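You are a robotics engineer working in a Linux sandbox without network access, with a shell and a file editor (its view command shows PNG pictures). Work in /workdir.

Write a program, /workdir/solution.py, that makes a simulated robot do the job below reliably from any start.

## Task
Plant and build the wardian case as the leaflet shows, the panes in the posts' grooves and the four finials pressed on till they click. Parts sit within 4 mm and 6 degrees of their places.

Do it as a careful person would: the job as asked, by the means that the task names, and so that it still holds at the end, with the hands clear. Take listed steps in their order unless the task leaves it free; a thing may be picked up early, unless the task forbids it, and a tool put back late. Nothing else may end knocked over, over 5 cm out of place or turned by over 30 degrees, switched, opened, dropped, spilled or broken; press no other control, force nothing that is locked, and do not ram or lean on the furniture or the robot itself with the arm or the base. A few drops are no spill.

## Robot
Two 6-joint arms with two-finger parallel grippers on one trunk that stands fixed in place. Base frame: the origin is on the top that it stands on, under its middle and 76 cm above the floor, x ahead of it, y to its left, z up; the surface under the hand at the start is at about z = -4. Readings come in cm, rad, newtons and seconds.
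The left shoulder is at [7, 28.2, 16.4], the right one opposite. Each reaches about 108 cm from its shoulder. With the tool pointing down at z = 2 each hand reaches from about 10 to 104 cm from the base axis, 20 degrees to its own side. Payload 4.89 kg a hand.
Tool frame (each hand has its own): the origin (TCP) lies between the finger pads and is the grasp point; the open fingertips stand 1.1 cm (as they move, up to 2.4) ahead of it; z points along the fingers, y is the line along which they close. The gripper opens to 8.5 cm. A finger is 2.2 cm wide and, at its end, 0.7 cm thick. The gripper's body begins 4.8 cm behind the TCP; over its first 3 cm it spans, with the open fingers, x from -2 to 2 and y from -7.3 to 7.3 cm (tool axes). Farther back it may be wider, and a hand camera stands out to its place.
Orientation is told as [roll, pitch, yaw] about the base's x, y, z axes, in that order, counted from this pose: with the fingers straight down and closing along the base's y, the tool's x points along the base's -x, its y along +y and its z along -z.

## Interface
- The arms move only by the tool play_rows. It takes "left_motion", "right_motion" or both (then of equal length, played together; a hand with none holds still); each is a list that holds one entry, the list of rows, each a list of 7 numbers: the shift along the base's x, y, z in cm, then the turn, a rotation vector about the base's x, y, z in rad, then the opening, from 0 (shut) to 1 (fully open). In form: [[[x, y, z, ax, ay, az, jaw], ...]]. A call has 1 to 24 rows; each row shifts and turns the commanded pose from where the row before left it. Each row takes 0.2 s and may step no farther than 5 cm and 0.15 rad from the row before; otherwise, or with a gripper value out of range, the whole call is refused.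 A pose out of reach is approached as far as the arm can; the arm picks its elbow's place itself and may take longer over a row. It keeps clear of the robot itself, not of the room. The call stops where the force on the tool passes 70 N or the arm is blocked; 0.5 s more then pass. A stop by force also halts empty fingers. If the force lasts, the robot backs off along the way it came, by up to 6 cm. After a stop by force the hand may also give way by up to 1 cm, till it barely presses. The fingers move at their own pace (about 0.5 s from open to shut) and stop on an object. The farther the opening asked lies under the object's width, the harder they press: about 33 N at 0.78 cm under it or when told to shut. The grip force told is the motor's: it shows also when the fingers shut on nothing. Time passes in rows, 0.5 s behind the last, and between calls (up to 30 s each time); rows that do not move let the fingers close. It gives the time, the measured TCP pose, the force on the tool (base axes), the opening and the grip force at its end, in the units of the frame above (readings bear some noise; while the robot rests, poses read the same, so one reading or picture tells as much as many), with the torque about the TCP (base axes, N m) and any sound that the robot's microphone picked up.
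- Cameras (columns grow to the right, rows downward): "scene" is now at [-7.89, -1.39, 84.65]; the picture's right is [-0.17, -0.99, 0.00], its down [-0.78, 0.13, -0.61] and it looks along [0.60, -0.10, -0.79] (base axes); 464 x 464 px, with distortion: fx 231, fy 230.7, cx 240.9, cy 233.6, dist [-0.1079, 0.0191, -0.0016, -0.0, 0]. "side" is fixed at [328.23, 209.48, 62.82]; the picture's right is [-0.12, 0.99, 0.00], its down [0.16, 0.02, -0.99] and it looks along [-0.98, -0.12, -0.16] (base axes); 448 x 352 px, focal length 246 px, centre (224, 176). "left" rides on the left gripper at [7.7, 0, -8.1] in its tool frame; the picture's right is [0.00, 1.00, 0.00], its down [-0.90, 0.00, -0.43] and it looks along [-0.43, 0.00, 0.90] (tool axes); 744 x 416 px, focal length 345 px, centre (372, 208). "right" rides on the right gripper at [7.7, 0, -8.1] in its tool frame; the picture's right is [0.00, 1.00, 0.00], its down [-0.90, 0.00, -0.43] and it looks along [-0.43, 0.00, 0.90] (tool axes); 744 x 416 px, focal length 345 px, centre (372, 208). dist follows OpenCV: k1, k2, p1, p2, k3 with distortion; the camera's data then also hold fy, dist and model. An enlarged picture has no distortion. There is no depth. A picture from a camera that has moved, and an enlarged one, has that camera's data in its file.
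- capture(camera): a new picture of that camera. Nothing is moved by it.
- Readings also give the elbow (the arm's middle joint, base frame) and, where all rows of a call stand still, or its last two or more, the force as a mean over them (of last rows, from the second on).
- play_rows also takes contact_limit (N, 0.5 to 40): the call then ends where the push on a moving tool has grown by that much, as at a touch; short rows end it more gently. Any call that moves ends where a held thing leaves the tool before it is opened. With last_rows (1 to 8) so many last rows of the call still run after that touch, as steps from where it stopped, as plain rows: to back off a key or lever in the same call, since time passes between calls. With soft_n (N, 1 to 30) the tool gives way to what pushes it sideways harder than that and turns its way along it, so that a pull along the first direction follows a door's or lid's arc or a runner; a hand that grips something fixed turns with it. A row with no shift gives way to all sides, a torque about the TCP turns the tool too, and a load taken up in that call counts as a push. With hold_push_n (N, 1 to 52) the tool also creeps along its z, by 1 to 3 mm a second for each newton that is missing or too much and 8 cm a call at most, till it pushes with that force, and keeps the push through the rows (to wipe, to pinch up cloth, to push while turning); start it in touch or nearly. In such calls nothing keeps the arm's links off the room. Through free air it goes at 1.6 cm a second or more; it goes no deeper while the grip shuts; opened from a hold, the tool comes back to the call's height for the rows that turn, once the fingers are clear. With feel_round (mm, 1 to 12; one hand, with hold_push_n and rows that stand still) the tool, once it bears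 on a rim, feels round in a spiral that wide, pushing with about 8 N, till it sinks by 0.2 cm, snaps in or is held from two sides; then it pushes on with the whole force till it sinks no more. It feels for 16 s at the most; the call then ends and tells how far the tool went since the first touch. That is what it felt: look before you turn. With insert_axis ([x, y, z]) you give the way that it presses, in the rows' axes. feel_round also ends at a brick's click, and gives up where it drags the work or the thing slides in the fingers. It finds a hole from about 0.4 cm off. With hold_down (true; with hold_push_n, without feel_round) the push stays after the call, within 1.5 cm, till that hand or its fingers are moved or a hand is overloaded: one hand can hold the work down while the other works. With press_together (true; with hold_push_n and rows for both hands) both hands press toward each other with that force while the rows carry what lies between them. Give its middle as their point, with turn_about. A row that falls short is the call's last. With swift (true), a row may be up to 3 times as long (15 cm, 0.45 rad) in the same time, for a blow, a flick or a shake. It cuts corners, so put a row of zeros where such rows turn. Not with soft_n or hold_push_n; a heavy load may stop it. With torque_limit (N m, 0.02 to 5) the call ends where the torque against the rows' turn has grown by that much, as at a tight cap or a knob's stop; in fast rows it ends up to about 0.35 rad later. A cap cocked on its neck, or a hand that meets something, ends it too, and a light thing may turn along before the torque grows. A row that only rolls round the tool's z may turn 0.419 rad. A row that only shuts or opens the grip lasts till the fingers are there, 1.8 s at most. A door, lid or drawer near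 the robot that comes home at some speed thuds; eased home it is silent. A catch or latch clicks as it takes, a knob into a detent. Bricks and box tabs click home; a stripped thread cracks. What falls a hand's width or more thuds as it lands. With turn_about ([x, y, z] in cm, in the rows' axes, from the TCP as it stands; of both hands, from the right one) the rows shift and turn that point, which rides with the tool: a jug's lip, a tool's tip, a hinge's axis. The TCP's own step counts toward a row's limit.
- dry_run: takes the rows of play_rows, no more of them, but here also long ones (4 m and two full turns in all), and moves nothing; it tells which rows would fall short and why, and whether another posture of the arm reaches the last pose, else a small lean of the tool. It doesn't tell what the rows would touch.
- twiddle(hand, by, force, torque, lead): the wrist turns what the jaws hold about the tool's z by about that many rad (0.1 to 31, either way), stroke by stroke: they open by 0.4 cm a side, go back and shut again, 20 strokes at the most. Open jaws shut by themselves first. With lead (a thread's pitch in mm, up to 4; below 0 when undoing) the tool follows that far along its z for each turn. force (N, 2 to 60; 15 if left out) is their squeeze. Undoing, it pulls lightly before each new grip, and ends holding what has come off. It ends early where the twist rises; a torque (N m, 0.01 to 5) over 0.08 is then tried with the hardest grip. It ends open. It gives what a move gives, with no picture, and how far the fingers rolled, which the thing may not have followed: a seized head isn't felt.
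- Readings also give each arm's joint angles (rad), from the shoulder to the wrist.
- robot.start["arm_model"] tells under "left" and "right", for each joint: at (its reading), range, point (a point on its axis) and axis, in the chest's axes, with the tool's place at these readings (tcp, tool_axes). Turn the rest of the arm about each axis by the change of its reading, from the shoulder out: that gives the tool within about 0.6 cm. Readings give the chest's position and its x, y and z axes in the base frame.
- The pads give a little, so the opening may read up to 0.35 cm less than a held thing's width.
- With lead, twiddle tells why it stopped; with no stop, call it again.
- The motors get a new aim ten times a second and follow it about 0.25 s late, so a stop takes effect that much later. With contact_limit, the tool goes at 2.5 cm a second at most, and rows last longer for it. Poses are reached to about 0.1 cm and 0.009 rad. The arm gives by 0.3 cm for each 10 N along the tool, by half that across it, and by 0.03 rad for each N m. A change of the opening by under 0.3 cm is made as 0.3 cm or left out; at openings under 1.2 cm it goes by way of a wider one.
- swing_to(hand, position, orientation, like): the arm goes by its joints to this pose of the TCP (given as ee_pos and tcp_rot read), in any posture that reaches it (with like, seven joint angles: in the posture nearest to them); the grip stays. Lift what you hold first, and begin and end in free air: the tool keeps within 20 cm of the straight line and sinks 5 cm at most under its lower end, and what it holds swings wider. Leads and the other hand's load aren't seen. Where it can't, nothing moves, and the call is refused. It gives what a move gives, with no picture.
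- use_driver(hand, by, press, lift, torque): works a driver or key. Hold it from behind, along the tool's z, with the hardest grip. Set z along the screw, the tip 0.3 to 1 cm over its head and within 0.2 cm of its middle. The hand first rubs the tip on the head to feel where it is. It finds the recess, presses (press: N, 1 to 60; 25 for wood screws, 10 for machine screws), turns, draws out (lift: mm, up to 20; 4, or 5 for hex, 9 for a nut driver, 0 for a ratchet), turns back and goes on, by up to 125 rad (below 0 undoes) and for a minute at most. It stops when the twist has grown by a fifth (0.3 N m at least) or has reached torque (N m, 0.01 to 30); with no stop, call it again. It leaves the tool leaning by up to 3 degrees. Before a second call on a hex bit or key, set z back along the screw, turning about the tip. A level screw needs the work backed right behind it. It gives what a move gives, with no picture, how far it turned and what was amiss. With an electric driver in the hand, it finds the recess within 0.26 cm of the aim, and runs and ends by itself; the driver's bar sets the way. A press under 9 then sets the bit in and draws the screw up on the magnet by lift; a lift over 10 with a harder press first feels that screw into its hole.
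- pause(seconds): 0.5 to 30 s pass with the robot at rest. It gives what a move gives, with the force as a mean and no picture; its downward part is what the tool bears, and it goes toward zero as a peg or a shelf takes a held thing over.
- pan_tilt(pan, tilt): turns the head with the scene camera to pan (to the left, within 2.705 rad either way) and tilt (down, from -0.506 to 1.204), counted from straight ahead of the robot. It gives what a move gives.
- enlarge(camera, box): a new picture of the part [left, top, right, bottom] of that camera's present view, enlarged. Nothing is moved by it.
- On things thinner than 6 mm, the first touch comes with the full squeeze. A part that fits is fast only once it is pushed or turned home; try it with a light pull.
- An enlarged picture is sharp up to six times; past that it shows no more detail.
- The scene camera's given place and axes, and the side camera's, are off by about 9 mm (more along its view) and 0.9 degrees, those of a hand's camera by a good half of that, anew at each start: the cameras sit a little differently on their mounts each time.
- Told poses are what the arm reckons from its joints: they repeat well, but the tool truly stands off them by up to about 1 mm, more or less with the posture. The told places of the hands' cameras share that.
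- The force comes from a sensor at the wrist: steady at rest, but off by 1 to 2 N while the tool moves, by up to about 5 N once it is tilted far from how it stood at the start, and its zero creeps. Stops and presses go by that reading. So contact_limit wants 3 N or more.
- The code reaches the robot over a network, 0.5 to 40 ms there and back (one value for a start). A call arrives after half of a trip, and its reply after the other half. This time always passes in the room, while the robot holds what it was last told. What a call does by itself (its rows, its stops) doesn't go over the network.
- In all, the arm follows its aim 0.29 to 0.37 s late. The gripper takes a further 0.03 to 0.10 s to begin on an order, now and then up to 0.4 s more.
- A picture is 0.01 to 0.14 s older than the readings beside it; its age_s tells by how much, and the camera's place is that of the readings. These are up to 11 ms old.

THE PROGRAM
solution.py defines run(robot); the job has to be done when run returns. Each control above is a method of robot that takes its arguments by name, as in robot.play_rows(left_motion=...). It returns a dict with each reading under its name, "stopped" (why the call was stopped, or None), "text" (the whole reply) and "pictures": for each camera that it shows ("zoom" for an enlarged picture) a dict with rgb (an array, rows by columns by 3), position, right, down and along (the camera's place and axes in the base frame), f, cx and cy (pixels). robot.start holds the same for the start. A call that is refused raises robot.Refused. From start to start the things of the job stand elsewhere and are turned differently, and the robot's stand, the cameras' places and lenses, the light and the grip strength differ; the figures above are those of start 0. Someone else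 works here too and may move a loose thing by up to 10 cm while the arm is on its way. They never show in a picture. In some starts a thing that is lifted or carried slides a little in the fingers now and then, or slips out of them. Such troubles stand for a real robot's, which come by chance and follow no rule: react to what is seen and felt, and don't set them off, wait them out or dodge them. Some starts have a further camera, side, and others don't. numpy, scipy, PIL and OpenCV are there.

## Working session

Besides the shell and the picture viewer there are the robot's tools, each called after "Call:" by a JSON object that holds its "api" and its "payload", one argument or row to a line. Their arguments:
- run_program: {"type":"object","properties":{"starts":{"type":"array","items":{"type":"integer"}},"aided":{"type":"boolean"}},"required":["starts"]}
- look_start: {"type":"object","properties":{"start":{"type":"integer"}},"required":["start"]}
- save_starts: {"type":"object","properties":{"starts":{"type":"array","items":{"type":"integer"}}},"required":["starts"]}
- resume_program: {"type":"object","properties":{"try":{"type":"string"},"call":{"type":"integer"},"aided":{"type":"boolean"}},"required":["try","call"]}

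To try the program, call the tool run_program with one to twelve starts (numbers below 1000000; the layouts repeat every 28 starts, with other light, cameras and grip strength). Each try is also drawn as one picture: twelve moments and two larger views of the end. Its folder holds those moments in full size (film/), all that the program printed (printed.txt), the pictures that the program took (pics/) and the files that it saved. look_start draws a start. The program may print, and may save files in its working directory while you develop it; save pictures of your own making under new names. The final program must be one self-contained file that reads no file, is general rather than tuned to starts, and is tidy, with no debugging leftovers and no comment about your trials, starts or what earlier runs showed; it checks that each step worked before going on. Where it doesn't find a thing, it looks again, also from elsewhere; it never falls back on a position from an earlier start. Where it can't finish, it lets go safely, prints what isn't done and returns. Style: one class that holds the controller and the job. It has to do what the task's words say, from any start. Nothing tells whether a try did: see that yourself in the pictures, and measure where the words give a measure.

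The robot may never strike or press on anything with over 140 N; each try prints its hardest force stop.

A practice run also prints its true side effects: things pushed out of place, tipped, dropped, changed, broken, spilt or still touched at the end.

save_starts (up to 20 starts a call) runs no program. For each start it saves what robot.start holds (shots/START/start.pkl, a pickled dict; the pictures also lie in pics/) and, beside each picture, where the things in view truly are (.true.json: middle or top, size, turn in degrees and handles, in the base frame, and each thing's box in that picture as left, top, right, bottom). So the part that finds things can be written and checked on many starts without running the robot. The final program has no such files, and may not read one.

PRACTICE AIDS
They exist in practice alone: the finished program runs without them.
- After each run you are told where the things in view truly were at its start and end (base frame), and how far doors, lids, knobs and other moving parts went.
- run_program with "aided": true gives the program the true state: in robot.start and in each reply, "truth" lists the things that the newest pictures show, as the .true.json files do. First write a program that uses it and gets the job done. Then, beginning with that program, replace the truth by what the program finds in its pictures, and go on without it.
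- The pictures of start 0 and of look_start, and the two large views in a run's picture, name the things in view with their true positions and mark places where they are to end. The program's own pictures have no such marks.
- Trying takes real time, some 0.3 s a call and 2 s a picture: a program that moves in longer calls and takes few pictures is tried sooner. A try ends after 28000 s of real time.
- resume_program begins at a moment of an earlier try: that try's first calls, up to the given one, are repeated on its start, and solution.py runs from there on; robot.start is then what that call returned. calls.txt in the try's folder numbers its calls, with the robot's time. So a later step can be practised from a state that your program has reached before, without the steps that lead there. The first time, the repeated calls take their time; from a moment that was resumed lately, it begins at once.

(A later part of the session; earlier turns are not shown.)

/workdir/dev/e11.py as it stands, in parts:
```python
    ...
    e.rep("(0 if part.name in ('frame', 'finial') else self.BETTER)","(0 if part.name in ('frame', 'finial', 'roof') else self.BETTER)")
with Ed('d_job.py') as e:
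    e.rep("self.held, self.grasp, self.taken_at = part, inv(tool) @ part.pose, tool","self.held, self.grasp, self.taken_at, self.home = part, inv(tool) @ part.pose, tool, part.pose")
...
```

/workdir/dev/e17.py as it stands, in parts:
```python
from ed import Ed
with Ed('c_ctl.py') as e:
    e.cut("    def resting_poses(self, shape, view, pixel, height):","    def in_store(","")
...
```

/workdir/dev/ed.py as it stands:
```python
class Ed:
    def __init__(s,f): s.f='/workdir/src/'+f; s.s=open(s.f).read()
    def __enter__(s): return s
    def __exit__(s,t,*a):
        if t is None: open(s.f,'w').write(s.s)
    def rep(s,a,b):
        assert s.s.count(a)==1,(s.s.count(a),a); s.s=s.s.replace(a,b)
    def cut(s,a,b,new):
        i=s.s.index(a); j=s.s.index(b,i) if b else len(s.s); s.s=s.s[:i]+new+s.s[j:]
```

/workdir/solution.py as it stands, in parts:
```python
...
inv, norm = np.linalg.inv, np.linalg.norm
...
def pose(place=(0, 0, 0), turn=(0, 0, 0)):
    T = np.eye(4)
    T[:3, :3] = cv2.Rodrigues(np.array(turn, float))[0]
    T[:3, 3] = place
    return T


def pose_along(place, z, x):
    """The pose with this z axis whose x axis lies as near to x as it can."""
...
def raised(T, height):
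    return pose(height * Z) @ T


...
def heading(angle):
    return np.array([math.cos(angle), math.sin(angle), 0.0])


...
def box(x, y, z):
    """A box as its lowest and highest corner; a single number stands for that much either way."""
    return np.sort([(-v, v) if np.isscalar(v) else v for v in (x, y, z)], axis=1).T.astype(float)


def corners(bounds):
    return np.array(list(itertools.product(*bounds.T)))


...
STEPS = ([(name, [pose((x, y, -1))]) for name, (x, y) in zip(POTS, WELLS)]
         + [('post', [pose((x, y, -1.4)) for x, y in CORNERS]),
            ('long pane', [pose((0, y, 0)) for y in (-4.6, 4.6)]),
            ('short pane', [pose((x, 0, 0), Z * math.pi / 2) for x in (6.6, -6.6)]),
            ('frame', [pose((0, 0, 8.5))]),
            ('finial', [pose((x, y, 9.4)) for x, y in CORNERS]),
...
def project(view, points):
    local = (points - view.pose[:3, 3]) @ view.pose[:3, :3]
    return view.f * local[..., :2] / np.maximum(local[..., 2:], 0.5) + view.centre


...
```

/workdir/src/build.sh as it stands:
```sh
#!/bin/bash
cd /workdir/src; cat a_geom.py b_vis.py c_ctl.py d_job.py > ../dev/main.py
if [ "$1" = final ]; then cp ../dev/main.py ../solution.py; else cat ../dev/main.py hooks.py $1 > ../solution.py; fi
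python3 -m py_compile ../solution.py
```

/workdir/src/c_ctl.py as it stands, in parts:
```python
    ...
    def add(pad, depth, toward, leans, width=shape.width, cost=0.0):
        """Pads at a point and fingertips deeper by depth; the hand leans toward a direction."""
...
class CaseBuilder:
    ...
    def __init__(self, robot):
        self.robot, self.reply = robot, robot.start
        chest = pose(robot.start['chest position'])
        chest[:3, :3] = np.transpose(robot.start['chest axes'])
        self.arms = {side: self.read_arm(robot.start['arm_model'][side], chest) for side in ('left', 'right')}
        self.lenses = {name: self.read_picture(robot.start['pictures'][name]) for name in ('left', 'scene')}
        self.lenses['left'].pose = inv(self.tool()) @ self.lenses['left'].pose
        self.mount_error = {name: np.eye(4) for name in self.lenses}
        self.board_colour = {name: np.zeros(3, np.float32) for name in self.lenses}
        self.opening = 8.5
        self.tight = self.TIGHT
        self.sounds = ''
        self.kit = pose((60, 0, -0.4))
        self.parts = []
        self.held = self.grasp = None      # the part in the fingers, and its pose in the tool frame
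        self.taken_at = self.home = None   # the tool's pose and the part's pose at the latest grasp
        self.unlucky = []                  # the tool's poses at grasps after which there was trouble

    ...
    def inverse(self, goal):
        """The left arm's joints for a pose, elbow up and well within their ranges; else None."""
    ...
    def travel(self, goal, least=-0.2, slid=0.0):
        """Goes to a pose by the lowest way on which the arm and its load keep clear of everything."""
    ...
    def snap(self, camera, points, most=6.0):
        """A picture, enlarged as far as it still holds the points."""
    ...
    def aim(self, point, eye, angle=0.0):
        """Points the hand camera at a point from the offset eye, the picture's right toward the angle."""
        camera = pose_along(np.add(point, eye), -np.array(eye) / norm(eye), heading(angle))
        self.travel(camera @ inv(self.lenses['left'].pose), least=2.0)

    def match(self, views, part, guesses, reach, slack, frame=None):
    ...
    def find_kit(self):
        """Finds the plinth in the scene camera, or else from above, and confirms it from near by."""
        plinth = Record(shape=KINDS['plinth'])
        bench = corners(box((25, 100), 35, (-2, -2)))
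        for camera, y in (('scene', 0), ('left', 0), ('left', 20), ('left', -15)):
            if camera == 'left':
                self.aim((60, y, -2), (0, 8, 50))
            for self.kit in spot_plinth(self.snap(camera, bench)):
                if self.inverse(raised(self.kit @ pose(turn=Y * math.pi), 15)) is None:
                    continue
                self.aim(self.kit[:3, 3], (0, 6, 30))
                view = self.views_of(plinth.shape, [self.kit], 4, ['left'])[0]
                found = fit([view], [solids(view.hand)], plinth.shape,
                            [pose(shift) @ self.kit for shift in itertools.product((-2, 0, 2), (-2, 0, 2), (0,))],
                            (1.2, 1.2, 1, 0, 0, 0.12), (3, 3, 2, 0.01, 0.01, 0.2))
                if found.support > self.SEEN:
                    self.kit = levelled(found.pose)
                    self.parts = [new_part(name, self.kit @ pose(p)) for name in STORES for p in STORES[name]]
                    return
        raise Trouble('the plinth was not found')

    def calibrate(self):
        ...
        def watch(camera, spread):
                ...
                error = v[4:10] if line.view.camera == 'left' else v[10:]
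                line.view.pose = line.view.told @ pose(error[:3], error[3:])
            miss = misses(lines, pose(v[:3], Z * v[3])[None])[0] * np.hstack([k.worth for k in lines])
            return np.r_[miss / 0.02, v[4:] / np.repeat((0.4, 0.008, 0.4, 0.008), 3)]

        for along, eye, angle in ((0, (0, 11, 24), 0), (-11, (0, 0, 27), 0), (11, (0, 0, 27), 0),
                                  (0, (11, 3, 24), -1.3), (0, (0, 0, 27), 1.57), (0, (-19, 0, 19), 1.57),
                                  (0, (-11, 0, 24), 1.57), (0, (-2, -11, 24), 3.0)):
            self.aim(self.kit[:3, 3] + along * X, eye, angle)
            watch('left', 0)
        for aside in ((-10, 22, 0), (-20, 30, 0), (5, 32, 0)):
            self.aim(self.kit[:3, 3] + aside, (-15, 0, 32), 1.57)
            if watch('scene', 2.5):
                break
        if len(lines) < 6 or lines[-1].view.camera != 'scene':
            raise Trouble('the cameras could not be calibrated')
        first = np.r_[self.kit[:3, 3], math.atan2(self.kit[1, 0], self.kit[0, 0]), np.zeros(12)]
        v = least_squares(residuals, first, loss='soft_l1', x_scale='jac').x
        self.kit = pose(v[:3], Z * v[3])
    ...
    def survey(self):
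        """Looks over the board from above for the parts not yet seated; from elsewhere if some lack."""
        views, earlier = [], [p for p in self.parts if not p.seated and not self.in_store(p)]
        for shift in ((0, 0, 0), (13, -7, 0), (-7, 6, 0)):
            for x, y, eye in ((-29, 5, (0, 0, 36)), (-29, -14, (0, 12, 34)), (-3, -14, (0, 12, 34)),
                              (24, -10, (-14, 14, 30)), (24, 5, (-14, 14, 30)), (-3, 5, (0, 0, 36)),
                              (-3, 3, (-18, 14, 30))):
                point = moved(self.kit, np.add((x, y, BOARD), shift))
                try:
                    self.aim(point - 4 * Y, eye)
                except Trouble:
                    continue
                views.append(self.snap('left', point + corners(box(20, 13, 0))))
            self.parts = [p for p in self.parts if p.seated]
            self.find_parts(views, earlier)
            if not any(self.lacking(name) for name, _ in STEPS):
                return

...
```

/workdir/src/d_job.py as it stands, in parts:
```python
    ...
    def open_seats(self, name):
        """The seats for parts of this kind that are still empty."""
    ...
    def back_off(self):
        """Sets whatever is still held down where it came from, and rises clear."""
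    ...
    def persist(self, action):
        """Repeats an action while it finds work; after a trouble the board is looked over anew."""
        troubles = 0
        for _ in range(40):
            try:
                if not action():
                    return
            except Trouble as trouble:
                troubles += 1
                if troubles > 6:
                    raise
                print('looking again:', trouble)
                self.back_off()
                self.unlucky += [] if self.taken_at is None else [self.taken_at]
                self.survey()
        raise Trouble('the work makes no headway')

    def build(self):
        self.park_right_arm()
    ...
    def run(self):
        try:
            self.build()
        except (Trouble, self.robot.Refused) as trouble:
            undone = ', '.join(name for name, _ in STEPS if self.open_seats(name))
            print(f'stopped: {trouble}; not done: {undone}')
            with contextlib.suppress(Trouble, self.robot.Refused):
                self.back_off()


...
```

View /workdir/runs/028_start180/film.png

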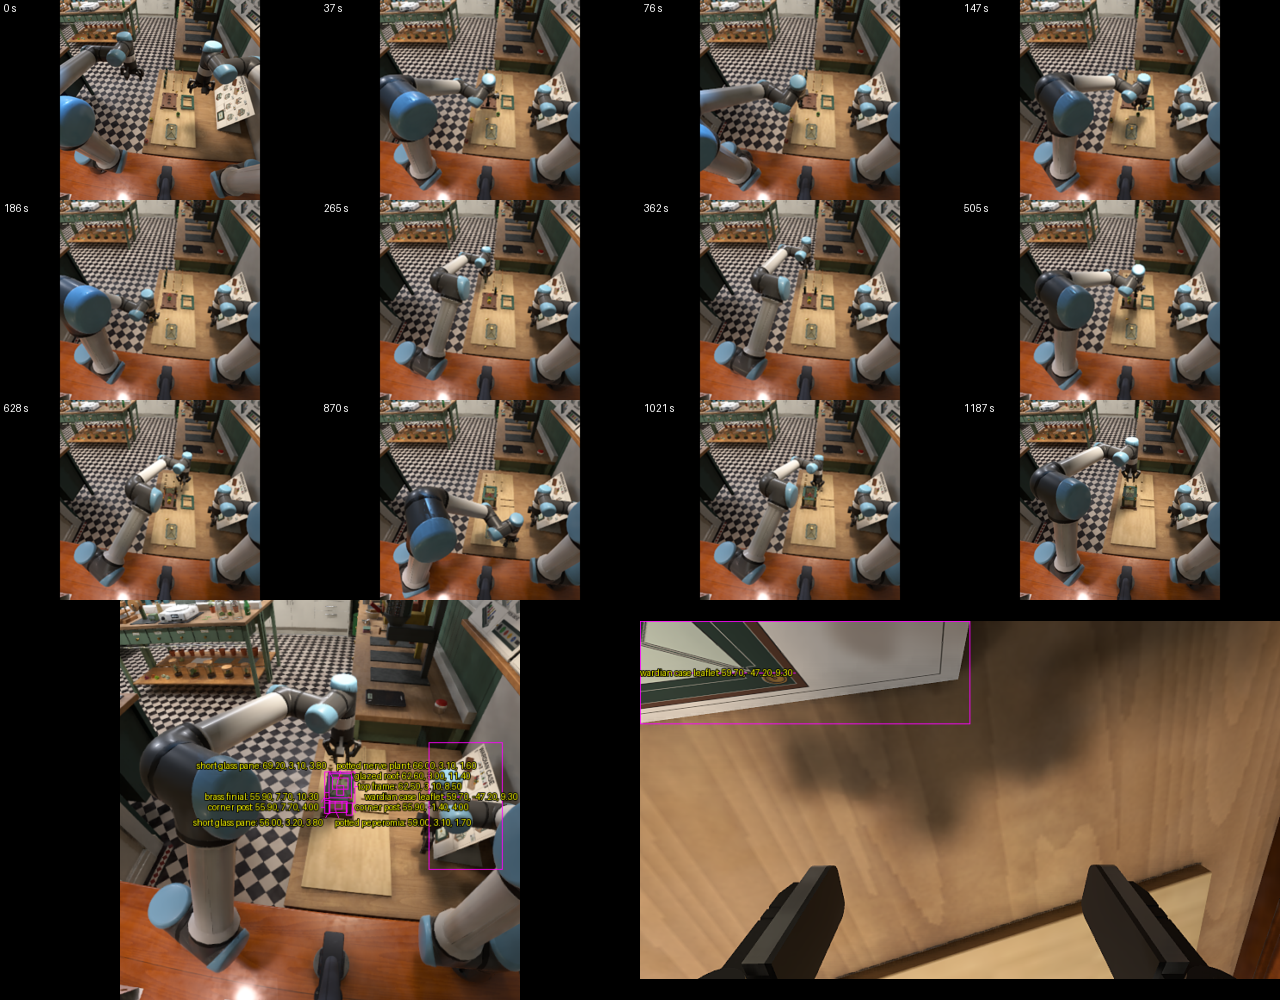

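```bash
cd /workdir/dev; export OMP_NUM_THREADS=1 OPENBLAS_NUM_THREADS=1; cat > e18.py <<'EOF'
from ed import Ed
with Ed('c_ctl.py') as e:
    e.rep('''        self.kit = pose((60, 0, -0.4))
        self.parts = []
''','''        self.kit = None                    # the kit frame's pose
        self.parts = []
''')
    e.rep('''        """Points the hand camera at a point from the offset eye, the picture's right toward the angle."""
        camera = pose_along(np.add(point, eye), -np.array(eye) / norm(eye), heading(angle))
        self.travel(camera @ inv(self.lenses['left'].pose), least=2.0)
''','''        """Points the hand camera at a point from the offset eye, if it can; tells whether it did."""
        camera = pose_along(np.add(point, eye), -np.array(eye) / norm(eye), heading(angle))
        try:
            self.travel(camera @ inv(self.lenses['left'].pose), least=2.0)
        except Trouble:
            return False
        return True
''')
    e.rep('''                if self.inverse(raised(self.kit @ pose(turn=Y * math.pi), 15)) is None:
                    continue
                self.aim(self.kit[:3, 3], (0, 6, 30))
''','''                if not self.aim(self.kit[:3, 3], (0, 6, 30)):
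                    continue
''')
    e.rep('''            self.aim(self.kit[:3, 3] + along * X, eye, angle)
            watch('left', 0)
''','''            if self.aim(self.kit[:3, 3] + along * X, eye, angle):
                watch('left', 0)
''')
    e.rep('''                try:
                    self.aim(point - 4 * Y, eye)
                except Trouble:
                    continue
                views.append(self.snap('left', point + corners(box(20, 13, 0))))
''','''                if self.aim(point - 4 * Y, eye):
                    views.append(self.snap('left', point + corners(box(20, 13, 0))))
''')
with Ed('d_job.py') as e:
    e.rep('''            undone = ', '.join(name for name, _ in STEPS if self.open_seats(name))
''','''            seated = [part.name for part in self.parts if part.seated]
            undone = ', '.join(name for name, seats in STEPS if seated.count(name) < len(seats))
''')
    e.rep('''                self.back_off()


def run(''','''                self.back_off()
        else:
            print('the case is planted and built')


def run(''')
EOF
python3 e18.py; cat > ../src/x_leaf.py <<'EOF'
_park=CaseBuilder.park_right_arm
def park(self):
    lens=self.lenses['scene']; ims=[]
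    for c in ((55,-45,9),(70,-45,9)):
        p=project(lens,np.array([c],float))[0]; p=np.clip(p,40,424)
        ims.append(self.robot._r.enlarge(camera='scene',box=[int(p[0]-39),int(p[1]-39),int(p[0]+39),int(p[1]+39)])['pictures']['zoom']['rgb'])
    cv2.imwrite('leaflet.png',np.hstack(ims)[...,::-1]); _park(self)
CaseBuilder.park_right_arm=park
EOF
grep -h -o "'heard': '[^']*'" ../runs/02[4-8]_*/log.txt | sort | uniq -c; for f in ../runs/02[4-8]_*/log.txt; do awk '/click_home call/{c=1} /seat_one call/{c=0} /snap/&&/heard/&&!c{print FILENAME,$0}' $f; done | cut -c1-200 | head -5; ls /workdir/dev /workdir/pics | head -80 | tr '\n' ' '; grep -l -i "leaf" /workdir/dev/*.py /workdir/runs/00*/solution.py 2>/dev/null | head
```

```text
    176 'heard': 'snap'
      2 'heard': 'thud'
      1 'heard': 'thud, thud'
/workdir/dev: base.py base2.py base3.py bench.py boxes.py cal1.py cands.py dims.py e1.py e10.py e11.py e12.py e13.py e14.py e15.py e16.py e17.py e18.py e2.py e3.py e4.py e5.py e6.py e7.py e8.py e9.py ed.py fp.py fp_all.py fseat.py fstat.py kin.py layouts.py lg.py main.py mock.py mont.py off.py show.py sim.py slides.py sol020.py sol021.py sol024.py sol025.py surv.py t1.py t10.py t11.py t12.py t13.py t2.py t3.py t9.py tries.py util.py vis.py x_feel.py yp.py yp2.py  /workdir/pics: /workdir/dev/main.py
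/workdir/dev/sol020.py
/workdir/dev/sol021.py
/workdir/dev/sol024.py
/workdir/dev/sol025.py
/workdir/runs/007_start0/solution.py
/workdir/runs/007_start11/solution.py
/workdir/runs/007_start19/solution.py
/workdir/runs/007_start20/solution.py
/workdir/runs/007_start3/solution.py
```

```bash
cd /workdir; cat runs/007_start3/solution.py | head -40; ls runs/007_start3 runs/007_start3/pics
```

```text
import numpy as np, cv2, math
from scipy.spatial.transform import Rotation as Rot
R0 = np.diag([-1., 1., -1.])
CAM_P = np.array([7.7, 0, -8.1])
def rot(r=0., p=0., y=0.):
    return Rot.from_euler('xyz', [r, p, y]).as_matrix() @ R0
class Ctl:
    def __init__(s, robot):
        s.r = robot; s.last = robot.start; s.jaw = {'left': 1., 'right': 1.}
    def pose(s, h):
        return np.array(s.last[h + '_ee_pos'], float), rot(*s.last[h + '_tcp_rot'])
    def rows(s, h, p, R, jaw=None, step=4.5, turn=0.14):
        p0, Ra = s.pose(h)
        if jaw is not None: s.jaw[h] = jaw
        d = np.zeros(3) if p is None else np.array(p, float) - p0
        w = np.zeros(3) if R is None else Rot.from_matrix(R @ Ra.T).as_rotvec()
        n = max(1, math.ceil(np.linalg.norm(d) / step), math.ceil(np.linalg.norm(w) / turn))
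        return [list(map(float, [*(d / n), *(w / n), s.jaw[h]]))] * n
    def play(s, h, rows, **k):
        for i in range(0, len(rows), 24):
            s.last = s.r.play_rows(**{h + '_motion': [rows[i:i + 24]]}, **k)
            if s.last['stopped']:
                print('stopped', s.last['stopped']); break
        return s.last
    def move(s, h, p, R=None, jaw=None, step=4.5, **k):
        return s.play(h, s.rows(h, p, R, jaw, step), **k)
    def look(s, h, target, dist, yaw=0., tilt=0.):
        """camera at dist from target, its axis tilted from the vertical toward the heading yaw"""
        R = rot(0, 0.4428 - tilt, yaw)
        a = R @ np.array([-0.4285, 0, 0.9036])
        s.move(h, np.array(target) - a * dist - R @ CAM_P, R)
        return s.r.capture(camera=h)
import pickle
class Arm:
    def __init__(s, model, chest):
        use=[i for i,a in enumerate(model['axis']) if any(a)]
        s.use=use
        s.q0=np.array(model['at'])[use]; s.rng=np.array(model['range'])[use]
        s.pt=np.array(model['point'])[use]+chest; s.ax=np.array(model['axis'])[use]; s.ax/=np.linalg.norm(s.ax,axis=1)[:,None]
        s.tcp=np.array(model['tcp'])+chest; s.R=np.array(model['tool_axes']).T
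runs/007_start3:
calls.txt
film
film.png
log.pkl
pics
printed.txt
solution.py

runs/007_start3/pics:
000_left.json
000_left.png
000_right.json
000_right.png
000_scene.json
000_scene.png
000_side.json
000_side.png
007_zoom.json
007_zoom.png
010_left.json
010_left.png
013_left.json
013_left.png
015_left.json
015_left.png
017_zoom.json
017_zoom.png
020_zoom.json
020_zoom.png
022_zoom.json
022_zoom.png
025_zoom.json
025_zoom.png
027_zoom.json
027_zoom.png
029_zoom.json
029_zoom.png
032_zoom.json
032_zoom.png
035_left.json
035_left.png
038_left.json
038_left.png
040_left.json
040_left.png
```

```bash
cd /workdir/src; ./build.sh x_leaf.py
```

```text
(no output)
```

Call:
{"api": "run_program", "payload": {
  "starts": [197,198,200,201,202,203,205,206,208,209,210,211],
  "aided": true
}}

```text
start 197: the program ran to its end; ended at 1091 s after 594 calls; force stops 0; side effects: none; picture: runs/029_start197/film.png
truly, at the start (base frame, cm): potted nerve plant middle [22.1, 0.9, -1.0], turned 90.0 degrees; potted fern middle [21.7, 9.6, -0.6], turned 67.0 degrees; potted peperomia middle [61.4, 15.9, -0.9], turned 147.0 degrees; corner post middle [97.0, 9.0, 3.1], turned 180.0 degrees; corner post middle [90.8, 9.0, 3.1], turned 180.0 degrees; corner post middle [84.6, 9.0, 3.1], turned 180.0 degrees; corner post middle [78.4, 9.0, 3.1], turned 180.0 degrees; long glass pane middle [94.3, 0.7, 1.4], turned 180.0 degrees; short glass pane middle [80.3, -7.3, 1.4], turned 180.0 degrees; top frame middle [62.5, -12.6, -1.2], turned 180.0 degrees; glazed roof middle [37.0, -2.7, 0.4], turned 118.0 degrees; brass finial middle [74.4, 12.5, -2.1], turned 122.0 degrees; brass finial middle [47.4, -2.5, -2.1], turned 159.0 degrees; brass finial middle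 [46.8, -14.1, -2.1], turned 135.0 degrees; wardian case leaflet middle [65.5, -46.8, 9.3], turned 178.0 degrees; wardian case board middle [62.5, -2.8, -2.5], turned 180.0 degrees
truly, at the end (base frame, cm): potted nerve plant middle [66.1, 3.1, 1.6], turned 95.0 degrees; potted fern middle [62.5, 3.1, 2.0], turned 54.0 degrees; potted peperomia middle [58.9, 3.1, 1.7], turned 147.0 degrees; corner post middle [55.9, 7.7, 4.0], turned 180.0 degrees; corner post middle [55.9, -1.5, 4.0], turned 180.0 degrees; corner post middle [69.2, 7.7, 4.0], turned 180.0 degrees; corner post middle [69.1, -1.5, 4.0], turned 180.0 degrees; long glass pane middle [62.6, -1.5, 3.8], turned -180.0 degrees; short glass pane middle [55.9, 3.1, 3.8], turned 90.0 degrees; short glass pane middle [69.1, 3.0, 3.8], turned -89.0 degrees; top frame middle [62.6, 3.1, 8.5], turned 180.0 degrees; glazed roof middle [62.6, 3.2, 11.4], turned -180.0 degrees; brass finial middle [69.1, -1.5, 10.3], turned -128.0 degrees; brass finial middle [55.9, 7.8, 10.3], turned 151.0 degrees; brass finial middle [55.9, -1.5, 10.3], turned 150.0 degrees; brass finial middle [69.2, 7.7, 10.3], turned 115.0 degrees
looking again: the finial slipped from the fingers
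the case is planted and built

start 198: the program ran to its end; ended at 992 s after 563 calls; force stops 0; side effects: none; picture: runs/029_start198/film.png
truly, at the start (base frame, cm): potted nerve plant middle [42.1, -9.2, 0.2], turned 174.0 degrees; potted fern middle [18.8, 3.8, -0.6], turned -152.0 degrees; potted peperomia middle [19.6, 9.3, -0.9], turned 135.0 degrees; corner post middle [97.0, 9.0, 3.1], turned 180.0 degrees; corner post middle [90.8, 9.0, 3.1], turned 180.0 degrees; corner post middle [84.6, 9.0, 3.1], turned 180.0 degrees; corner post middle [78.4, 9.0, 3.1], turned 180.0 degrees; long glass pane middle [94.3, -7.3, 1.4], turned 180.0 degrees; long glass pane middle [94.3, 0.7, 1.4], turned 180.0 degrees; short glass pane middle [80.3, -7.3, 1.4], turned 180.0 degrees; short glass pane middle [80.3, 0.7, 1.4], turned 180.0 degrees; top frame middle [62.5, -12.6, -1.2], turned 180.0 degrees; glazed roof middle [32.7, -5.7, 0.4], turned 112.0 degrees; brass finial middle [35.8, 15.6, -3.2], turned -20.0 degrees; brass finial middle [52.0, -12.0, -2.0], turned -27.0 degrees; wardian case board middle [62.5, -2.8, -2.5], turned 180.0 degrees
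truly, at the end (base frame, cm): potted nerve plant middle [66.0, 3.1, 1.6], turned -178.0 degrees; potted fern middle [62.5, 3.1, 2.0], turned 163.0 degrees; potted peperomia middle [58.8, 3.1, 1.7], turned 132.0 degrees; corner post middle [55.9, 7.8, 4.0], turned 180.0 degrees; corner post middle [55.8, -1.5, 4.0], turned -180.0 degrees; corner post middle [69.1, 7.8, 4.0], turned -180.0 degrees; corner post middle [69.1, -1.4, 4.0], turned -180.0 degrees; long glass pane middle [62.4, -1.5, 3.8], turned 180.0 degrees; long glass pane middle [62.5, 7.7, 3.8], turned 180.0 degrees; short glass pane middle [55.9, 3.2, 3.8], turned 90.0 degrees; short glass pane middle [69.0, 3.1, 3.8], turned 90.0 degrees; top frame middle [62.5, 3.1, 8.5], turned -180.0 degrees; glazed roof middle [62.5, 3.1, 11.4], turned 180.0 degrees; brass finial middle [55.8, -1.5, 10.3], turned -173.0 degrees; brass finial middle [69.1, 7.8, 10.3], turned 167.0 degrees; brass finial middle [55.9, 7.8, 10.3], turned -176.0 degrees
the case is planted and built

start 200: the program ran to its end; ended at 975 s after 566 calls; force stops 0; side effects: none; picture: runs/029_start200/film.png
truly, at the start (base frame, cm): potted nerve plant middle [48.4, -9.1, 0.2], turned 50.0 degrees; potted fern middle [23.7, 4.0, 0.6], turned -94.0 degrees; potted peperomia middle [69.8, 15.8, -0.9], turned 174.0 degrees; corner post middle [97.0, 9.0, 3.1], turned 180.0 degrees; corner post middle [90.8, 9.0, 3.1], turned 180.0 degrees; corner post middle [84.6, 9.0, 3.1], turned 180.0 degrees; corner post middle [78.4, 9.0, 3.1], turned 180.0 degrees; long glass pane middle [94.3, -7.3, 1.4], turned 180.0 degrees; long glass pane middle [94.3, 0.7, 1.4], turned 180.0 degrees; short glass pane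 middle [80.3, -7.3, 1.4], turned 180.0 degrees; short glass pane middle [80.3, 0.7, 1.4], turned 180.0 degrees; top frame middle [62.5, -12.6, -1.2], turned 180.0 degrees; glazed roof middle [35.2, -4.7, 0.4], turned 0.0 degrees; brass finial middle [72.9, -12.7, -2.1], turned 142.0 degrees; brass finial middle [51.3, 9.4, -2.1], turned -3.0 degrees; brass finial middle [80.3, -3.6, -2.1], turned 88.0 degrees
truly, at the end (base frame, cm): potted nerve plant middle [66.3, 3.2, 1.6], turned 56.0 degrees; potted fern middle [62.6, 3.2, 2.0], turned -90.0 degrees; potted peperomia middle [59.0, 3.2, 1.7], turned 179.0 degrees; corner post middle [55.9, 7.8, 4.0], turned 180.0 degrees; corner post middle [55.9, -1.4, 4.0], turned 180.0 degrees; corner post middle [69.2, 7.7, 4.0], turned 180.0 degrees; corner post middle [69.2, -1.4, 4.0], turned -180.0 degrees; long glass pane middle [62.5, 7.7, 3.8], turned 180.0 degrees; long glass pane middle [62.5, -1.4, 3.8], turned 180.0 degrees; short glass pane middle [69.1, 3.1, 3.8], turned 90.0 degrees; short glass pane middle [55.9, 3.2, 3.8], turned -90.0 degrees; top frame middle [62.5, 3.1, 8.5], turned -180.0 degrees; glazed roof middle [62.5, 3.1, 11.4], turned 0.0 degrees; brass finial middle [55.9, 7.8, 10.3], turned 172.0 degrees; brass finial middle [55.9, -1.4, 10.3], turned 161.0 degrees; brass finial middle [69.2, 7.7, 10.3], turned 165.0 degrees
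the case is planted and built

start 201: the program ran to its end; ended at 1044 s after 571 calls; force stops 0; side effects: none; picture: runs/029_start201/film.png
truly, at the start (base frame, cm): potted nerve plant middle [23.3, 15.9, -1.0], turned -41.0 degrees; potted fern middle [50.0, -14.2, 0.6], turned -25.0 degrees; potted peperomia middle [41.4, 12.3, 0.3], turned 62.0 degrees; corner post middle [97.0, 9.0, 3.1], turned 180.0 degrees; corner post middle [90.8, 9.0, 3.1], turned 180.0 degrees; corner post middle [84.6, 9.0, 3.1], turned 180.0 degrees; corner post middle [78.4, 9.0, 3.1], turned 180.0 degrees; long glass pane middle [94.3, -7.3, 1.4], turned 180.0 degrees; long glass pane middle [94.3, 0.7, 1.4], turned 180.0 degrees; short glass pane middle [80.3, -7.3, 1.4], turned 180.0 degrees; short glass pane middle [80.3, 0.7, 1.4], turned 180.0 degrees; top frame middle [62.5, -12.6, -1.2], turned 180.0 degrees; glazed roof middle [37.8, -1.6, 0.4], turned 14.0 degrees; brass finial middle [64.2, 12.0, -2.1], turned 98.0 degrees; brass finial middle [47.4, -9.5, -2.1], turned 65.0 degrees; brass finial middle [55.9, 15.0, -3.2], turned 163.0 degrees
truly, at the end (base frame, cm): potted nerve plant middle [66.2, 3.2, 1.6], turned -32.0 degrees; potted fern middle [62.6, 3.2, 2.0], turned -27.0 degrees; potted peperomia middle [58.8, 3.2, 1.7], turned 58.0 degrees; corner post middle [55.9, 7.8, 4.0], turned -180.0 degrees; corner post middle [55.9, -1.4, 4.0], turned -179.0 degrees; corner post middle [69.1, 7.9, 4.0], turned 178.0 degrees; corner post middle [69.1, -1.4, 4.0], turned -178.0 degrees; long glass pane middle [62.5, 7.8, 3.8], turned -180.0 degrees; long glass pane middle [62.5, -1.4, 3.8], turned 180.0 degrees; short glass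 pane middle [55.9, 3.2, 3.8], turned 90.0 degrees; short glass pane middle [69.0, 3.3, 3.8], turned -90.0 degrees; top frame middle [62.4, 3.1, 8.5], turned -180.0 degrees; glazed roof middle [62.4, 3.1, 11.4], turned 0.0 degrees; brass finial middle [55.9, -1.4, 10.3], turned -179.0 degrees; brass finial middle [55.9, 7.8, 10.3], turned 134.0 degrees; brass finial middle [69.1, 7.9, 10.3], turned 144.0 degrees
the case is planted and built

start 202: the program ran to its end; ended at 1114 s after 582 calls; force stops 0; side effects: none; picture: runs/029_start202/film.png
truly, at the start (base frame, cm): potted nerve plant middle [27.2, 16.5, -1.0], turned -25.0 degrees; potted fern middle [20.6, 11.7, -0.6], turned 75.0 degrees; potted peperomia middle [39.5, 12.4, 0.3], turned 100.0 degrees; corner post middle [97.0, 9.0, 3.1], turned 180.0 degrees; corner post middle [90.8, 9.0, 3.1], turned 180.0 degrees; corner post middle [84.6, 9.0, 3.1], turned 180.0 degrees; corner post middle [78.4, 9.0, 3.1], turned 180.0 degrees; long glass pane middle [94.3, -7.3, 1.4], turned 180.0 degrees; long glass pane middle [94.3, 0.7, 1.4], turned 180.0 degrees; short glass pane middle [80.3, -7.3, 1.4], turned 180.0 degrees; short glass pane middle [80.3, 0.7, 1.4], turned 180.0 degrees; top frame middle [62.5, -12.6, -1.2], turned 180.0 degrees; glazed roof middle [30.6, -5.2, 0.4], turned -27.0 degrees; brass finial middle [51.9, 0.7, -2.1], turned 104.0 degrees; brass finial middle [35.0, 11.3, -2.1], turned -6.0 degrees; brass finial middle [64.1, 14.8, -3.2], turned 157.0 degrees
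truly, at the end (base frame, cm): potted nerve plant middle [66.2, 3.2, 1.6], turned -29.0 degrees; potted fern middle [62.6, 3.2, 2.0], turned 76.0 degrees; potted peperomia middle [58.9, 3.3, 1.7], turned 105.0 degrees; corner post middle [55.8, 7.8, 4.0], turned -180.0 degrees; corner post middle [55.9, -1.4, 4.0], turned 179.0 degrees; corner post middle [69.1, 7.8, 4.0], turned 178.0 degrees; long glass pane middle [62.5, 7.8, 3.8], turned -180.0 degrees; short glass pane middle [55.9, 3.2, 3.8], turned -90.0 degrees; short glass pane middle [69.1, 3.1, 3.8], turned 90.0 degrees; top frame middle [62.4, 3.2, 8.5], turned 180.0 degrees; glazed roof middle [62.4, 3.1, 11.4], turned 0.0 degrees; brass finial middle [69.1, -1.4, 10.3], turned -158.0 degrees; brass finial middle [69.1, 7.8, 10.3], turned 108.0 degrees; brass finial middle [55.9, -1.4, 10.3], turned -168.0 degrees; brass finial middle [55.8, 7.8, 10.3], turned -69.0 degrees; case plinth middle [62.5, 3.2, -1.6], turned -180.0 degrees
looking again: the finial is not where it was
the case is planted and built

start 203: the program ran to its end; ended at 1047 s after 555 calls; force stops 0; side effects: none; picture: runs/029_start203/film.png
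truly, at the start (base frame, cm): potted nerve plant middle [20.9, 2.4, -1.0], turned -24.0 degrees; potted fern middle [31.6, -10.2, 0.6], turned -7.0 degrees; potted peperomia middle [48.5, -9.0, 0.3], turned -6.0 degrees; corner post middle [97.0, 9.0, 3.1], turned 180.0 degrees; corner post middle [90.8, 9.0, 3.1], turned 180.0 degrees; corner post middle [84.6, 9.0, 3.1], turned 180.0 degrees; corner post middle [78.4, 9.0, 3.1], turned 180.0 degrees; long glass pane middle [94.3, -7.3, 1.4], turned 180.0 degrees; long glass pane middle [94.3, 0.7, 1.4], turned 180.0 degrees; short glass pane middle [80.3, -7.3, 1.4], turned 180.0 degrees; short glass pane middle [80.3, 0.7, 1.4], turned 180.0 degrees; top frame middle [62.5, -12.6, -1.2], turned 180.0 degrees; glazed roof middle [34.0, -0.8, 0.4], turned 180.0 degrees; brass finial middle [51.6, 9.8, -2.1], turned 46.0 degrees; brass finial middle [38.1, -10.1, -2.1], turned 8.0 degrees; brass finial middle [78.0, 12.5, -2.1], turned 0.0 degrees
truly, at the end (base frame, cm): potted nerve plant middle [66.2, 3.0, 1.6], turned -19.0 degrees; potted fern middle [62.6, 3.1, 2.0], turned 0.0 degrees; potted peperomia middle [59.0, 3.1, 1.7], turned 1.0 degrees; corner post middle [56.0, 7.7, 4.0], turned 180.0 degrees; corner post middle [55.9, -1.5, 4.0], turned 180.0 degrees; corner post middle [69.2, 7.7, 4.0], turned -180.0 degrees; corner post middle [69.1, -1.5, 4.0], turned -180.0 degrees; long glass pane middle [62.5, -1.6, 3.8], turned 180.0 degrees; short glass pane middle [55.9, 3.1, 3.8], turned 90.0 degrees; short glass pane middle [69.2, 3.1, 3.8], turned -90.0 degrees; top frame middle [62.7, 3.1, 8.5], turned 180.0 degrees; glazed roof middle [62.7, 3.1, 11.4], turned 180.0 degrees; brass finial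 middle [56.0, 7.7, 10.3], turned 152.0 degrees; brass finial middle [69.2, 7.7, 10.3], turned 131.0 degrees; brass finial middle [55.9, -1.5, 10.3], turned -154.0 degrees; brass finial middle [69.1, -1.5, 10.3], turned -141.0 degrees
the case is planted and built

start 205: the program ran to its end; ended at 996 s after 555 calls; force stops 0; side effects: none; picture: runs/029_start205/film.png
truly, at the start (base frame, cm): potted nerve plant middle [45.5, -4.1, 0.2], turned 139.0 degrees; potted fern middle [51.4, 21.4, -0.6], turned -75.0 degrees; potted peperomia middle [19.6, 10.1, -0.9], turned 26.0 degrees; corner post middle [97.0, 14.0, 3.1], turned 180.0 degrees; corner post middle [90.8, 14.0, 3.1], turned 180.0 degrees; corner post middle [84.6, 14.0, 3.1], turned 180.0 degrees; corner post middle [78.4, 14.0, 3.1], turned 180.0 degrees; long glass pane middle [94.3, -2.3, 1.4], turned 180.0 degrees; long glass pane middle [94.3, 5.7, 1.4], turned 180.0 degrees; short glass pane middle [80.3, -2.3, 1.4], turned 180.0 degrees; short glass pane middle [80.3, 5.7, 1.4], turned 180.0 degrees; top frame middle [62.5, -7.6, -1.2], turned 180.0 degrees; glazed roof middle [30.4, 0.3, 0.4], turned 152.0 degrees; brass finial middle [42.7, 5.3, -2.1], turned 3.0 degrees; brass finial middle [73.4, -0.4, -2.1], turned -15.0 degrees; brass finial middle [60.0, 19.7, -3.3], turned 99.0 degrees
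truly, at the end (base frame, cm): potted nerve plant middle [66.0, 8.2, 1.6], turned 141.0 degrees; potted fern middle [62.6, 8.2, 2.0], turned -74.0 degrees; potted peperomia middle [58.9, 8.2, 1.7], turned 34.0 degrees; corner post middle [55.9, 12.9, 4.0], turned -180.0 degrees; corner post middle [55.9, 3.6, 4.0], turned -179.0 degrees; corner post middle [69.1, 12.8, 4.0], turned -180.0 degrees; corner post middle [69.1, 3.6, 4.0], turned -180.0 degrees; long glass pane middle [62.4, 12.8, 3.8], turned -180.0 degrees; long glass pane middle [62.5, 3.6, 3.8], turned 180.0 degrees; short glass pane middle [55.8, 8.3, 3.8], turned 90.0 degrees; short glass pane middle [69.0, 8.3, 3.8], turned 90.0 degrees; top frame middle [62.5, 8.1, 8.5], turned 180.0 degrees; glazed roof middle [62.4, 8.1, 11.4], turned 180.0 degrees; brass finial middle [55.9, 12.9, 10.3], turned 165.0 degrees; brass finial middle [69.1, 3.6, 10.3], turned -157.0 degrees; brass finial middle [55.9, 3.6, 10.3], turned 106.0 degrees
the case is planted and built

start 206: the program ran to its end; ended at 1118 s after 643 calls; force stops 0; side effects: none; picture: runs/029_start206/film.png
truly, at the start (base frame, cm): potted nerve plant middle [25.5, 15.5, -1.0], turned -143.0 degrees; potted fern middle [27.9, 8.0, 0.6], turned -146.0 degrees; potted peperomia middle [48.6, 15.9, -0.9], turned 103.0 degrees; corner post middle [97.0, 9.0, 3.1], turned 180.0 degrees; corner post middle [90.8, 9.0, 3.1], turned 180.0 degrees; corner post middle [84.6, 9.0, 3.1], turned 180.0 degrees; corner post middle [78.4, 9.0, 3.1], turned 180.0 degrees; long glass pane middle [94.3, -7.3, 1.4], turned 180.0 degrees; long glass pane middle [94.3, 0.7, 1.4], turned 180.0 degrees; short glass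 pane middle [80.3, -7.3, 1.4], turned 180.0 degrees; top frame middle [62.5, -12.6, -1.2], turned 180.0 degrees; glazed roof middle [31.5, -5.7, 0.4], turned -71.0 degrees; brass finial middle [48.7, -4.5, -2.0], turned 50.0 degrees; brass finial middle [77.4, -4.7, -2.0], turned -112.0 degrees; brass finial middle [52.1, -7.5, -2.0], turned 92.0 degrees; wardian case leaflet middle [62.5, -45.8, 9.3], turned -172.0 degrees
truly, at the end (base frame, cm): potted nerve plant middle [66.0, 3.0, 1.6], turned -119.0 degrees; potted fern middle [62.5, 3.0, 2.0], turned -150.0 degrees; potted peperomia middle [58.9, 3.0, 1.7], turned 102.0 degrees; corner post middle [55.9, 7.7, 4.0], turned 179.0 degrees; corner post middle [55.9, -1.5, 4.0], turned 180.0 degrees; corner post middle [69.0, 7.7, 4.0], turned -180.0 degrees; corner post middle [69.1, -1.5, 4.0], turned -180.0 degrees; long glass pane middle [62.5, 7.6, 3.8], turned -180.0 degrees; short glass pane middle [55.9, 3.1, 3.8], turned 90.0 degrees; short glass pane middle [69.1, 3.1, 3.8], turned 90.0 degrees; top frame middle [62.5, 3.0, 8.5], turned -180.0 degrees; glazed roof middle [62.6, 3.0, 11.4], turned 0.0 degrees; brass finial middle [55.9, -1.5, 10.3], turned -167.0 degrees; brass finial middle [69.1, -1.5, 10.3], turned -134.0 degrees; brass finial middle [69.0, 7.7, 10.3], turned 133.0 degrees; brass finial middle [55.9, 7.7, 10.3], turned 173.0 degrees
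looking again: the finial is not where it was
the case is planted and built

start 208: the program ran to its end; ended at 1084 s after 609 calls; force stops 0; side effects: none; picture: runs/029_start208/film.png
truly, at the start (base frame, cm): potted nerve plant middle [24.4, 16.2, -1.0], turned 120.0 degrees; potted fern middle [48.4, -5.0, 0.6], turned 165.0 degrees; potted peperomia middle [41.1, 15.3, -0.9], turned -168.0 degrees; corner post middle [97.0, 9.0, 3.1], turned 180.0 degrees; corner post middle [90.8, 9.0, 3.1], turned 180.0 degrees; corner post middle [84.6, 9.0, 3.1], turned 180.0 degrees; corner post middle [78.4, 9.0, 3.1], turned 180.0 degrees; long glass pane middle [94.3, -7.3, 1.4], turned 180.0 degrees; long glass pane middle [94.3, 0.7, 1.4], turned 180.0 degrees; short glass pane middle [80.3, -7.3, 1.4], turned 180.0 degrees; short glass pane middle [80.3, 0.7, 1.4], turned 180.0 degrees; top frame middle [62.5, -12.6, -1.2], turned 180.0 degrees; glazed roof middle [34.0, -0.8, 0.4], turned 180.0 degrees; brass finial middle [44.1, 3.1, -2.1], turned 13.0 degrees; brass finial middle [24.6, -4.3, -2.1], turned -17.0 degrees; brass finial middle [21.5, 2.6, -3.2], turned 159.0 degrees
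truly, at the end (base frame, cm): potted nerve plant middle [66.0, 3.3, 1.6], turned 120.0 degrees; potted fern middle [62.4, 3.3, 2.0], turned 161.0 degrees; potted peperomia middle [58.8, 3.3, 1.7], turned -169.0 degrees; corner post middle [55.8, 7.9, 4.0], turned 180.0 degrees; corner post middle [55.8, -1.3, 4.0], turned 179.0 degrees; corner post middle [69.0, 7.9, 4.0], turned -180.0 degrees; corner post middle [69.1, -1.4, 4.1], turned -178.0 degrees; long glass pane middle [62.4, 7.8, 3.8], turned -180.0 degrees; long glass pane middle [62.4, -1.4, 3.8], turned 180.0 degrees; short glass pane middle [55.9, 3.2, 3.8], turned -90.0 degrees; short glass pane middle [69.1, 3.2, 3.8], turned 90.0 degrees; top frame middle [62.4, 3.2, 8.5], turned -180.0 degrees; glazed roof middle [62.3, 3.2, 11.4], turned -180.0 degrees; brass finial middle [55.8, -1.3, 10.3], turned 170.0 degrees; brass finial middle [55.8, 7.9, 10.3], turned -169.0 degrees; brass finial middle [69.0, 7.9, 10.3], turned 122.0 degrees
looking again: the finial slipped from the fingers
the case is planted and built

start 209: the program ran to its end; ended at 1083 s after 606 calls; force stops 0; side effects: none; picture: runs/029_start209/film.png
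truly, at the start (base frame, cm): potted nerve plant middle [34.8, 14.7, -1.0], turned -8.0 degrees; potted fern middle [21.7, 3.9, -0.6], turned -104.0 degrees; potted peperomia middle [47.3, 4.7, 0.3], turned 123.0 degrees; corner post middle [97.0, 9.0, 3.1], turned 180.0 degrees; corner post middle [90.8, 9.0, 3.1], turned 180.0 degrees; corner post middle [84.6, 9.0, 3.1], turned 180.0 degrees; corner post middle [78.4, 9.0, 3.1], turned 180.0 degrees; long glass pane middle [94.3, -7.3, 1.4], turned 180.0 degrees; long glass pane middle [94.3, 0.7, 1.4], turned 180.0 degrees; short glass pane middle [80.3, -7.3, 1.4], turned 180.0 degrees; short glass pane middle [80.3, 0.7, 1.4], turned 180.0 degrees; top frame middle [62.5, -12.6, -1.2], turned 180.0 degrees; glazed roof middle [34.1, -4.6, 0.4], turned 75.0 degrees; brass finial middle [43.7, -5.2, -2.1], turned 130.0 degrees; brass finial middle [51.6, 1.8, -2.1], turned 149.0 degrees; brass finial middle [22.8, 17.2, -3.2], turned 30.0 degrees
truly, at the end (base frame, cm): potted nerve plant middle [66.2, 3.1, 1.6], turned -5.0 degrees; potted fern middle [62.6, 3.1, 2.0], turned -109.0 degrees; potted peperomia middle [59.0, 3.1, 1.7], turned 126.0 degrees; corner post middle [55.9, 7.8, 4.0], turned 180.0 degrees; corner post middle [55.9, -1.4, 4.0], turned -180.0 degrees; corner post middle [69.2, 7.8, 4.0], turned 180.0 degrees; corner post middle [69.1, -1.5, 4.0], turned 180.0 degrees; long glass pane middle [62.6, -1.5, 3.8], turned 180.0 degrees; long glass pane middle [62.5, 7.8, 3.8], turned 180.0 degrees; short glass pane middle [55.8, 3.1, 3.8], turned 90.0 degrees; short glass pane middle [69.1, 3.1, 3.8], turned 90.0 degrees; top frame middle [62.6, 3.1, 8.5], turned -180.0 degrees; glazed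 roof middle [62.6, 3.1, 11.4], turned 0.0 degrees; brass finial middle [69.2, 7.8, 10.3], turned 132.0 degrees; brass finial middle [55.9, -1.4, 10.3], turned -167.0 degrees; brass finial middle [69.1, -1.5, 10.3], turned 40.0 degrees
looking again: the finial is not where it was
looking again: the finial slipped from the fingers
the case is planted and built

start 210: the program ran to its end; ended at 968 s after 550 calls; force stops 0; side effects: none; picture: runs/029_start210/film.png
truly, at the start (base frame, cm): potted nerve plant middle [32.1, 15.9, -1.0], turned 148.0 degrees; potted fern middle [23.7, 15.4, -0.6], turned -22.0 degrees; potted peperomia middle [50.0, 7.8, 0.3], turned -7.0 degrees; corner post middle [97.0, 9.0, 3.1], turned 180.0 degrees; corner post middle [90.8, 9.0, 3.1], turned 180.0 degrees; corner post middle [84.6, 9.0, 3.1], turned 180.0 degrees; corner post middle [78.4, 9.0, 3.1], turned 180.0 degrees; long glass pane middle [94.3, -7.3, 1.4], turned 180.0 degrees; long glass pane middle [94.3, 0.7, 1.4], turned 180.0 degrees; short glass pane middle [80.3, -7.3, 1.4], turned 180.0 degrees; short glass pane middle [80.3, 0.7, 1.4], turned 180.0 degrees; top frame middle [62.5, -12.6, -1.2], turned 180.0 degrees; glazed roof middle [38.9, -4.9, 0.4], turned -14.0 degrees; brass finial middle [51.4, -15.1, -2.1], turned 17.0 degrees; brass finial middle [27.5, -7.2, -2.1], turned 15.0 degrees; brass finial middle [78.0, 15.9, -3.2], turned -141.0 degrees
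truly, at the end (base frame, cm): potted nerve plant middle [66.1, 3.1, 1.6], turned 149.0 degrees; potted fern middle [62.5, 3.1, 2.0], turned -27.0 degrees; potted peperomia middle [58.8, 3.1, 1.7], turned 1.0 degrees; corner post middle [55.8, 7.7, 4.0], turned 180.0 degrees; corner post middle [55.8, -1.5, 4.0], turned -180.0 degrees; corner post middle [69.0, 7.8, 4.0], turned -180.0 degrees; corner post middle [69.0, -1.5, 4.0], turned -180.0 degrees; long glass pane middle [62.4, 7.7, 3.8], turned -180.0 degrees; long glass pane middle [62.4, -1.5, 3.8], turned -180.0 degrees; short glass pane middle [69.0, 3.1, 3.8], turned 90.0 degrees; short glass pane middle [55.8, 3.2, 3.8], turned -90.0 degrees; top frame middle [62.5, 3.1, 8.5], turned -180.0 degrees; glazed roof middle [62.5, 3.0, 11.4], turned 0.0 degrees; brass finial middle [69.0, -1.5, 10.3], turned -157.0 degrees; brass finial middle [69.0, 7.8, 10.3], turned 138.0 degrees; brass finial middle [55.8, 7.7, 10.3], turned 170.0 degrees
the case is planted and built

start 211: the program ran to its end; ended at 1025 s after 575 calls; force stops 0; side effects: none; picture: runs/029_start211/film.png
truly, at the start (base frame, cm): potted nerve plant middle [18.5, 0.6, -2.5], turned 109.0 degrees; potted fern middle [23.1, 14.6, -0.6], turned 54.0 degrees; potted peperomia middle [42.7, -9.5, 0.3], turned -59.0 degrees; corner post middle [97.0, 9.0, 3.1], turned 180.0 degrees; corner post middle [90.8, 9.0, 3.1], turned 180.0 degrees; corner post middle [84.6, 9.0, 3.1], turned 180.0 degrees; corner post middle [78.4, 9.0, 3.1], turned 180.0 degrees; long glass pane middle [94.3, -7.3, 1.4], turned 180.0 degrees; long glass pane middle [94.3, 0.7, 1.4], turned 180.0 degrees; short glass pane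 middle [80.3, -7.3, 1.4], turned 180.0 degrees; short glass pane middle [80.3, 0.7, 1.4], turned 180.0 degrees; top frame middle [62.5, -12.6, -1.2], turned 180.0 degrees; glazed roof middle [39.7, 3.8, 0.4], turned 82.0 degrees; brass finial middle [51.4, 4.0, -2.1], turned 126.0 degrees; brass finial middle [64.7, 14.5, -3.3], turned 62.0 degrees; brass finial middle [50.5, -13.2, -2.1], turned 10.0 degrees
truly, at the end (base frame, cm): potted nerve plant middle [66.0, 3.1, 1.6], turned -70.0 degrees; potted fern middle [62.5, 3.1, 2.0], turned 58.0 degrees; potted peperomia middle [58.9, 3.1, 1.7], turned -59.0 degrees; corner post middle [55.8, 7.8, 4.0], turned -180.0 degrees; corner post middle [55.9, -1.5, 4.0], turned 179.0 degrees; corner post middle [69.1, 7.8, 4.0], turned -180.0 degrees; corner post middle [69.1, -1.5, 4.0], turned -177.0 degrees; long glass pane middle [62.5, -1.5, 3.8], turned 180.0 degrees; long glass pane middle [62.5, 7.7, 3.8], turned -180.0 degrees; short glass pane middle [55.9, 3.2, 3.8], turned -90.0 degrees; short glass pane middle [69.0, 3.1, 3.8], turned -91.0 degrees; top frame middle [62.5, 3.1, 8.5], turned -180.0 degrees; glazed roof middle [62.6, 3.0, 11.4], turned 0.0 degrees; brass finial middle [69.1, 7.8, 10.3], turned 135.0 degrees; brass finial middle [69.1, -1.5, 10.3], turned -159.0 degrees; brass finial middle [55.9, -1.5, 10.3], turned -120.0 degrees
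the case is planted and built
```

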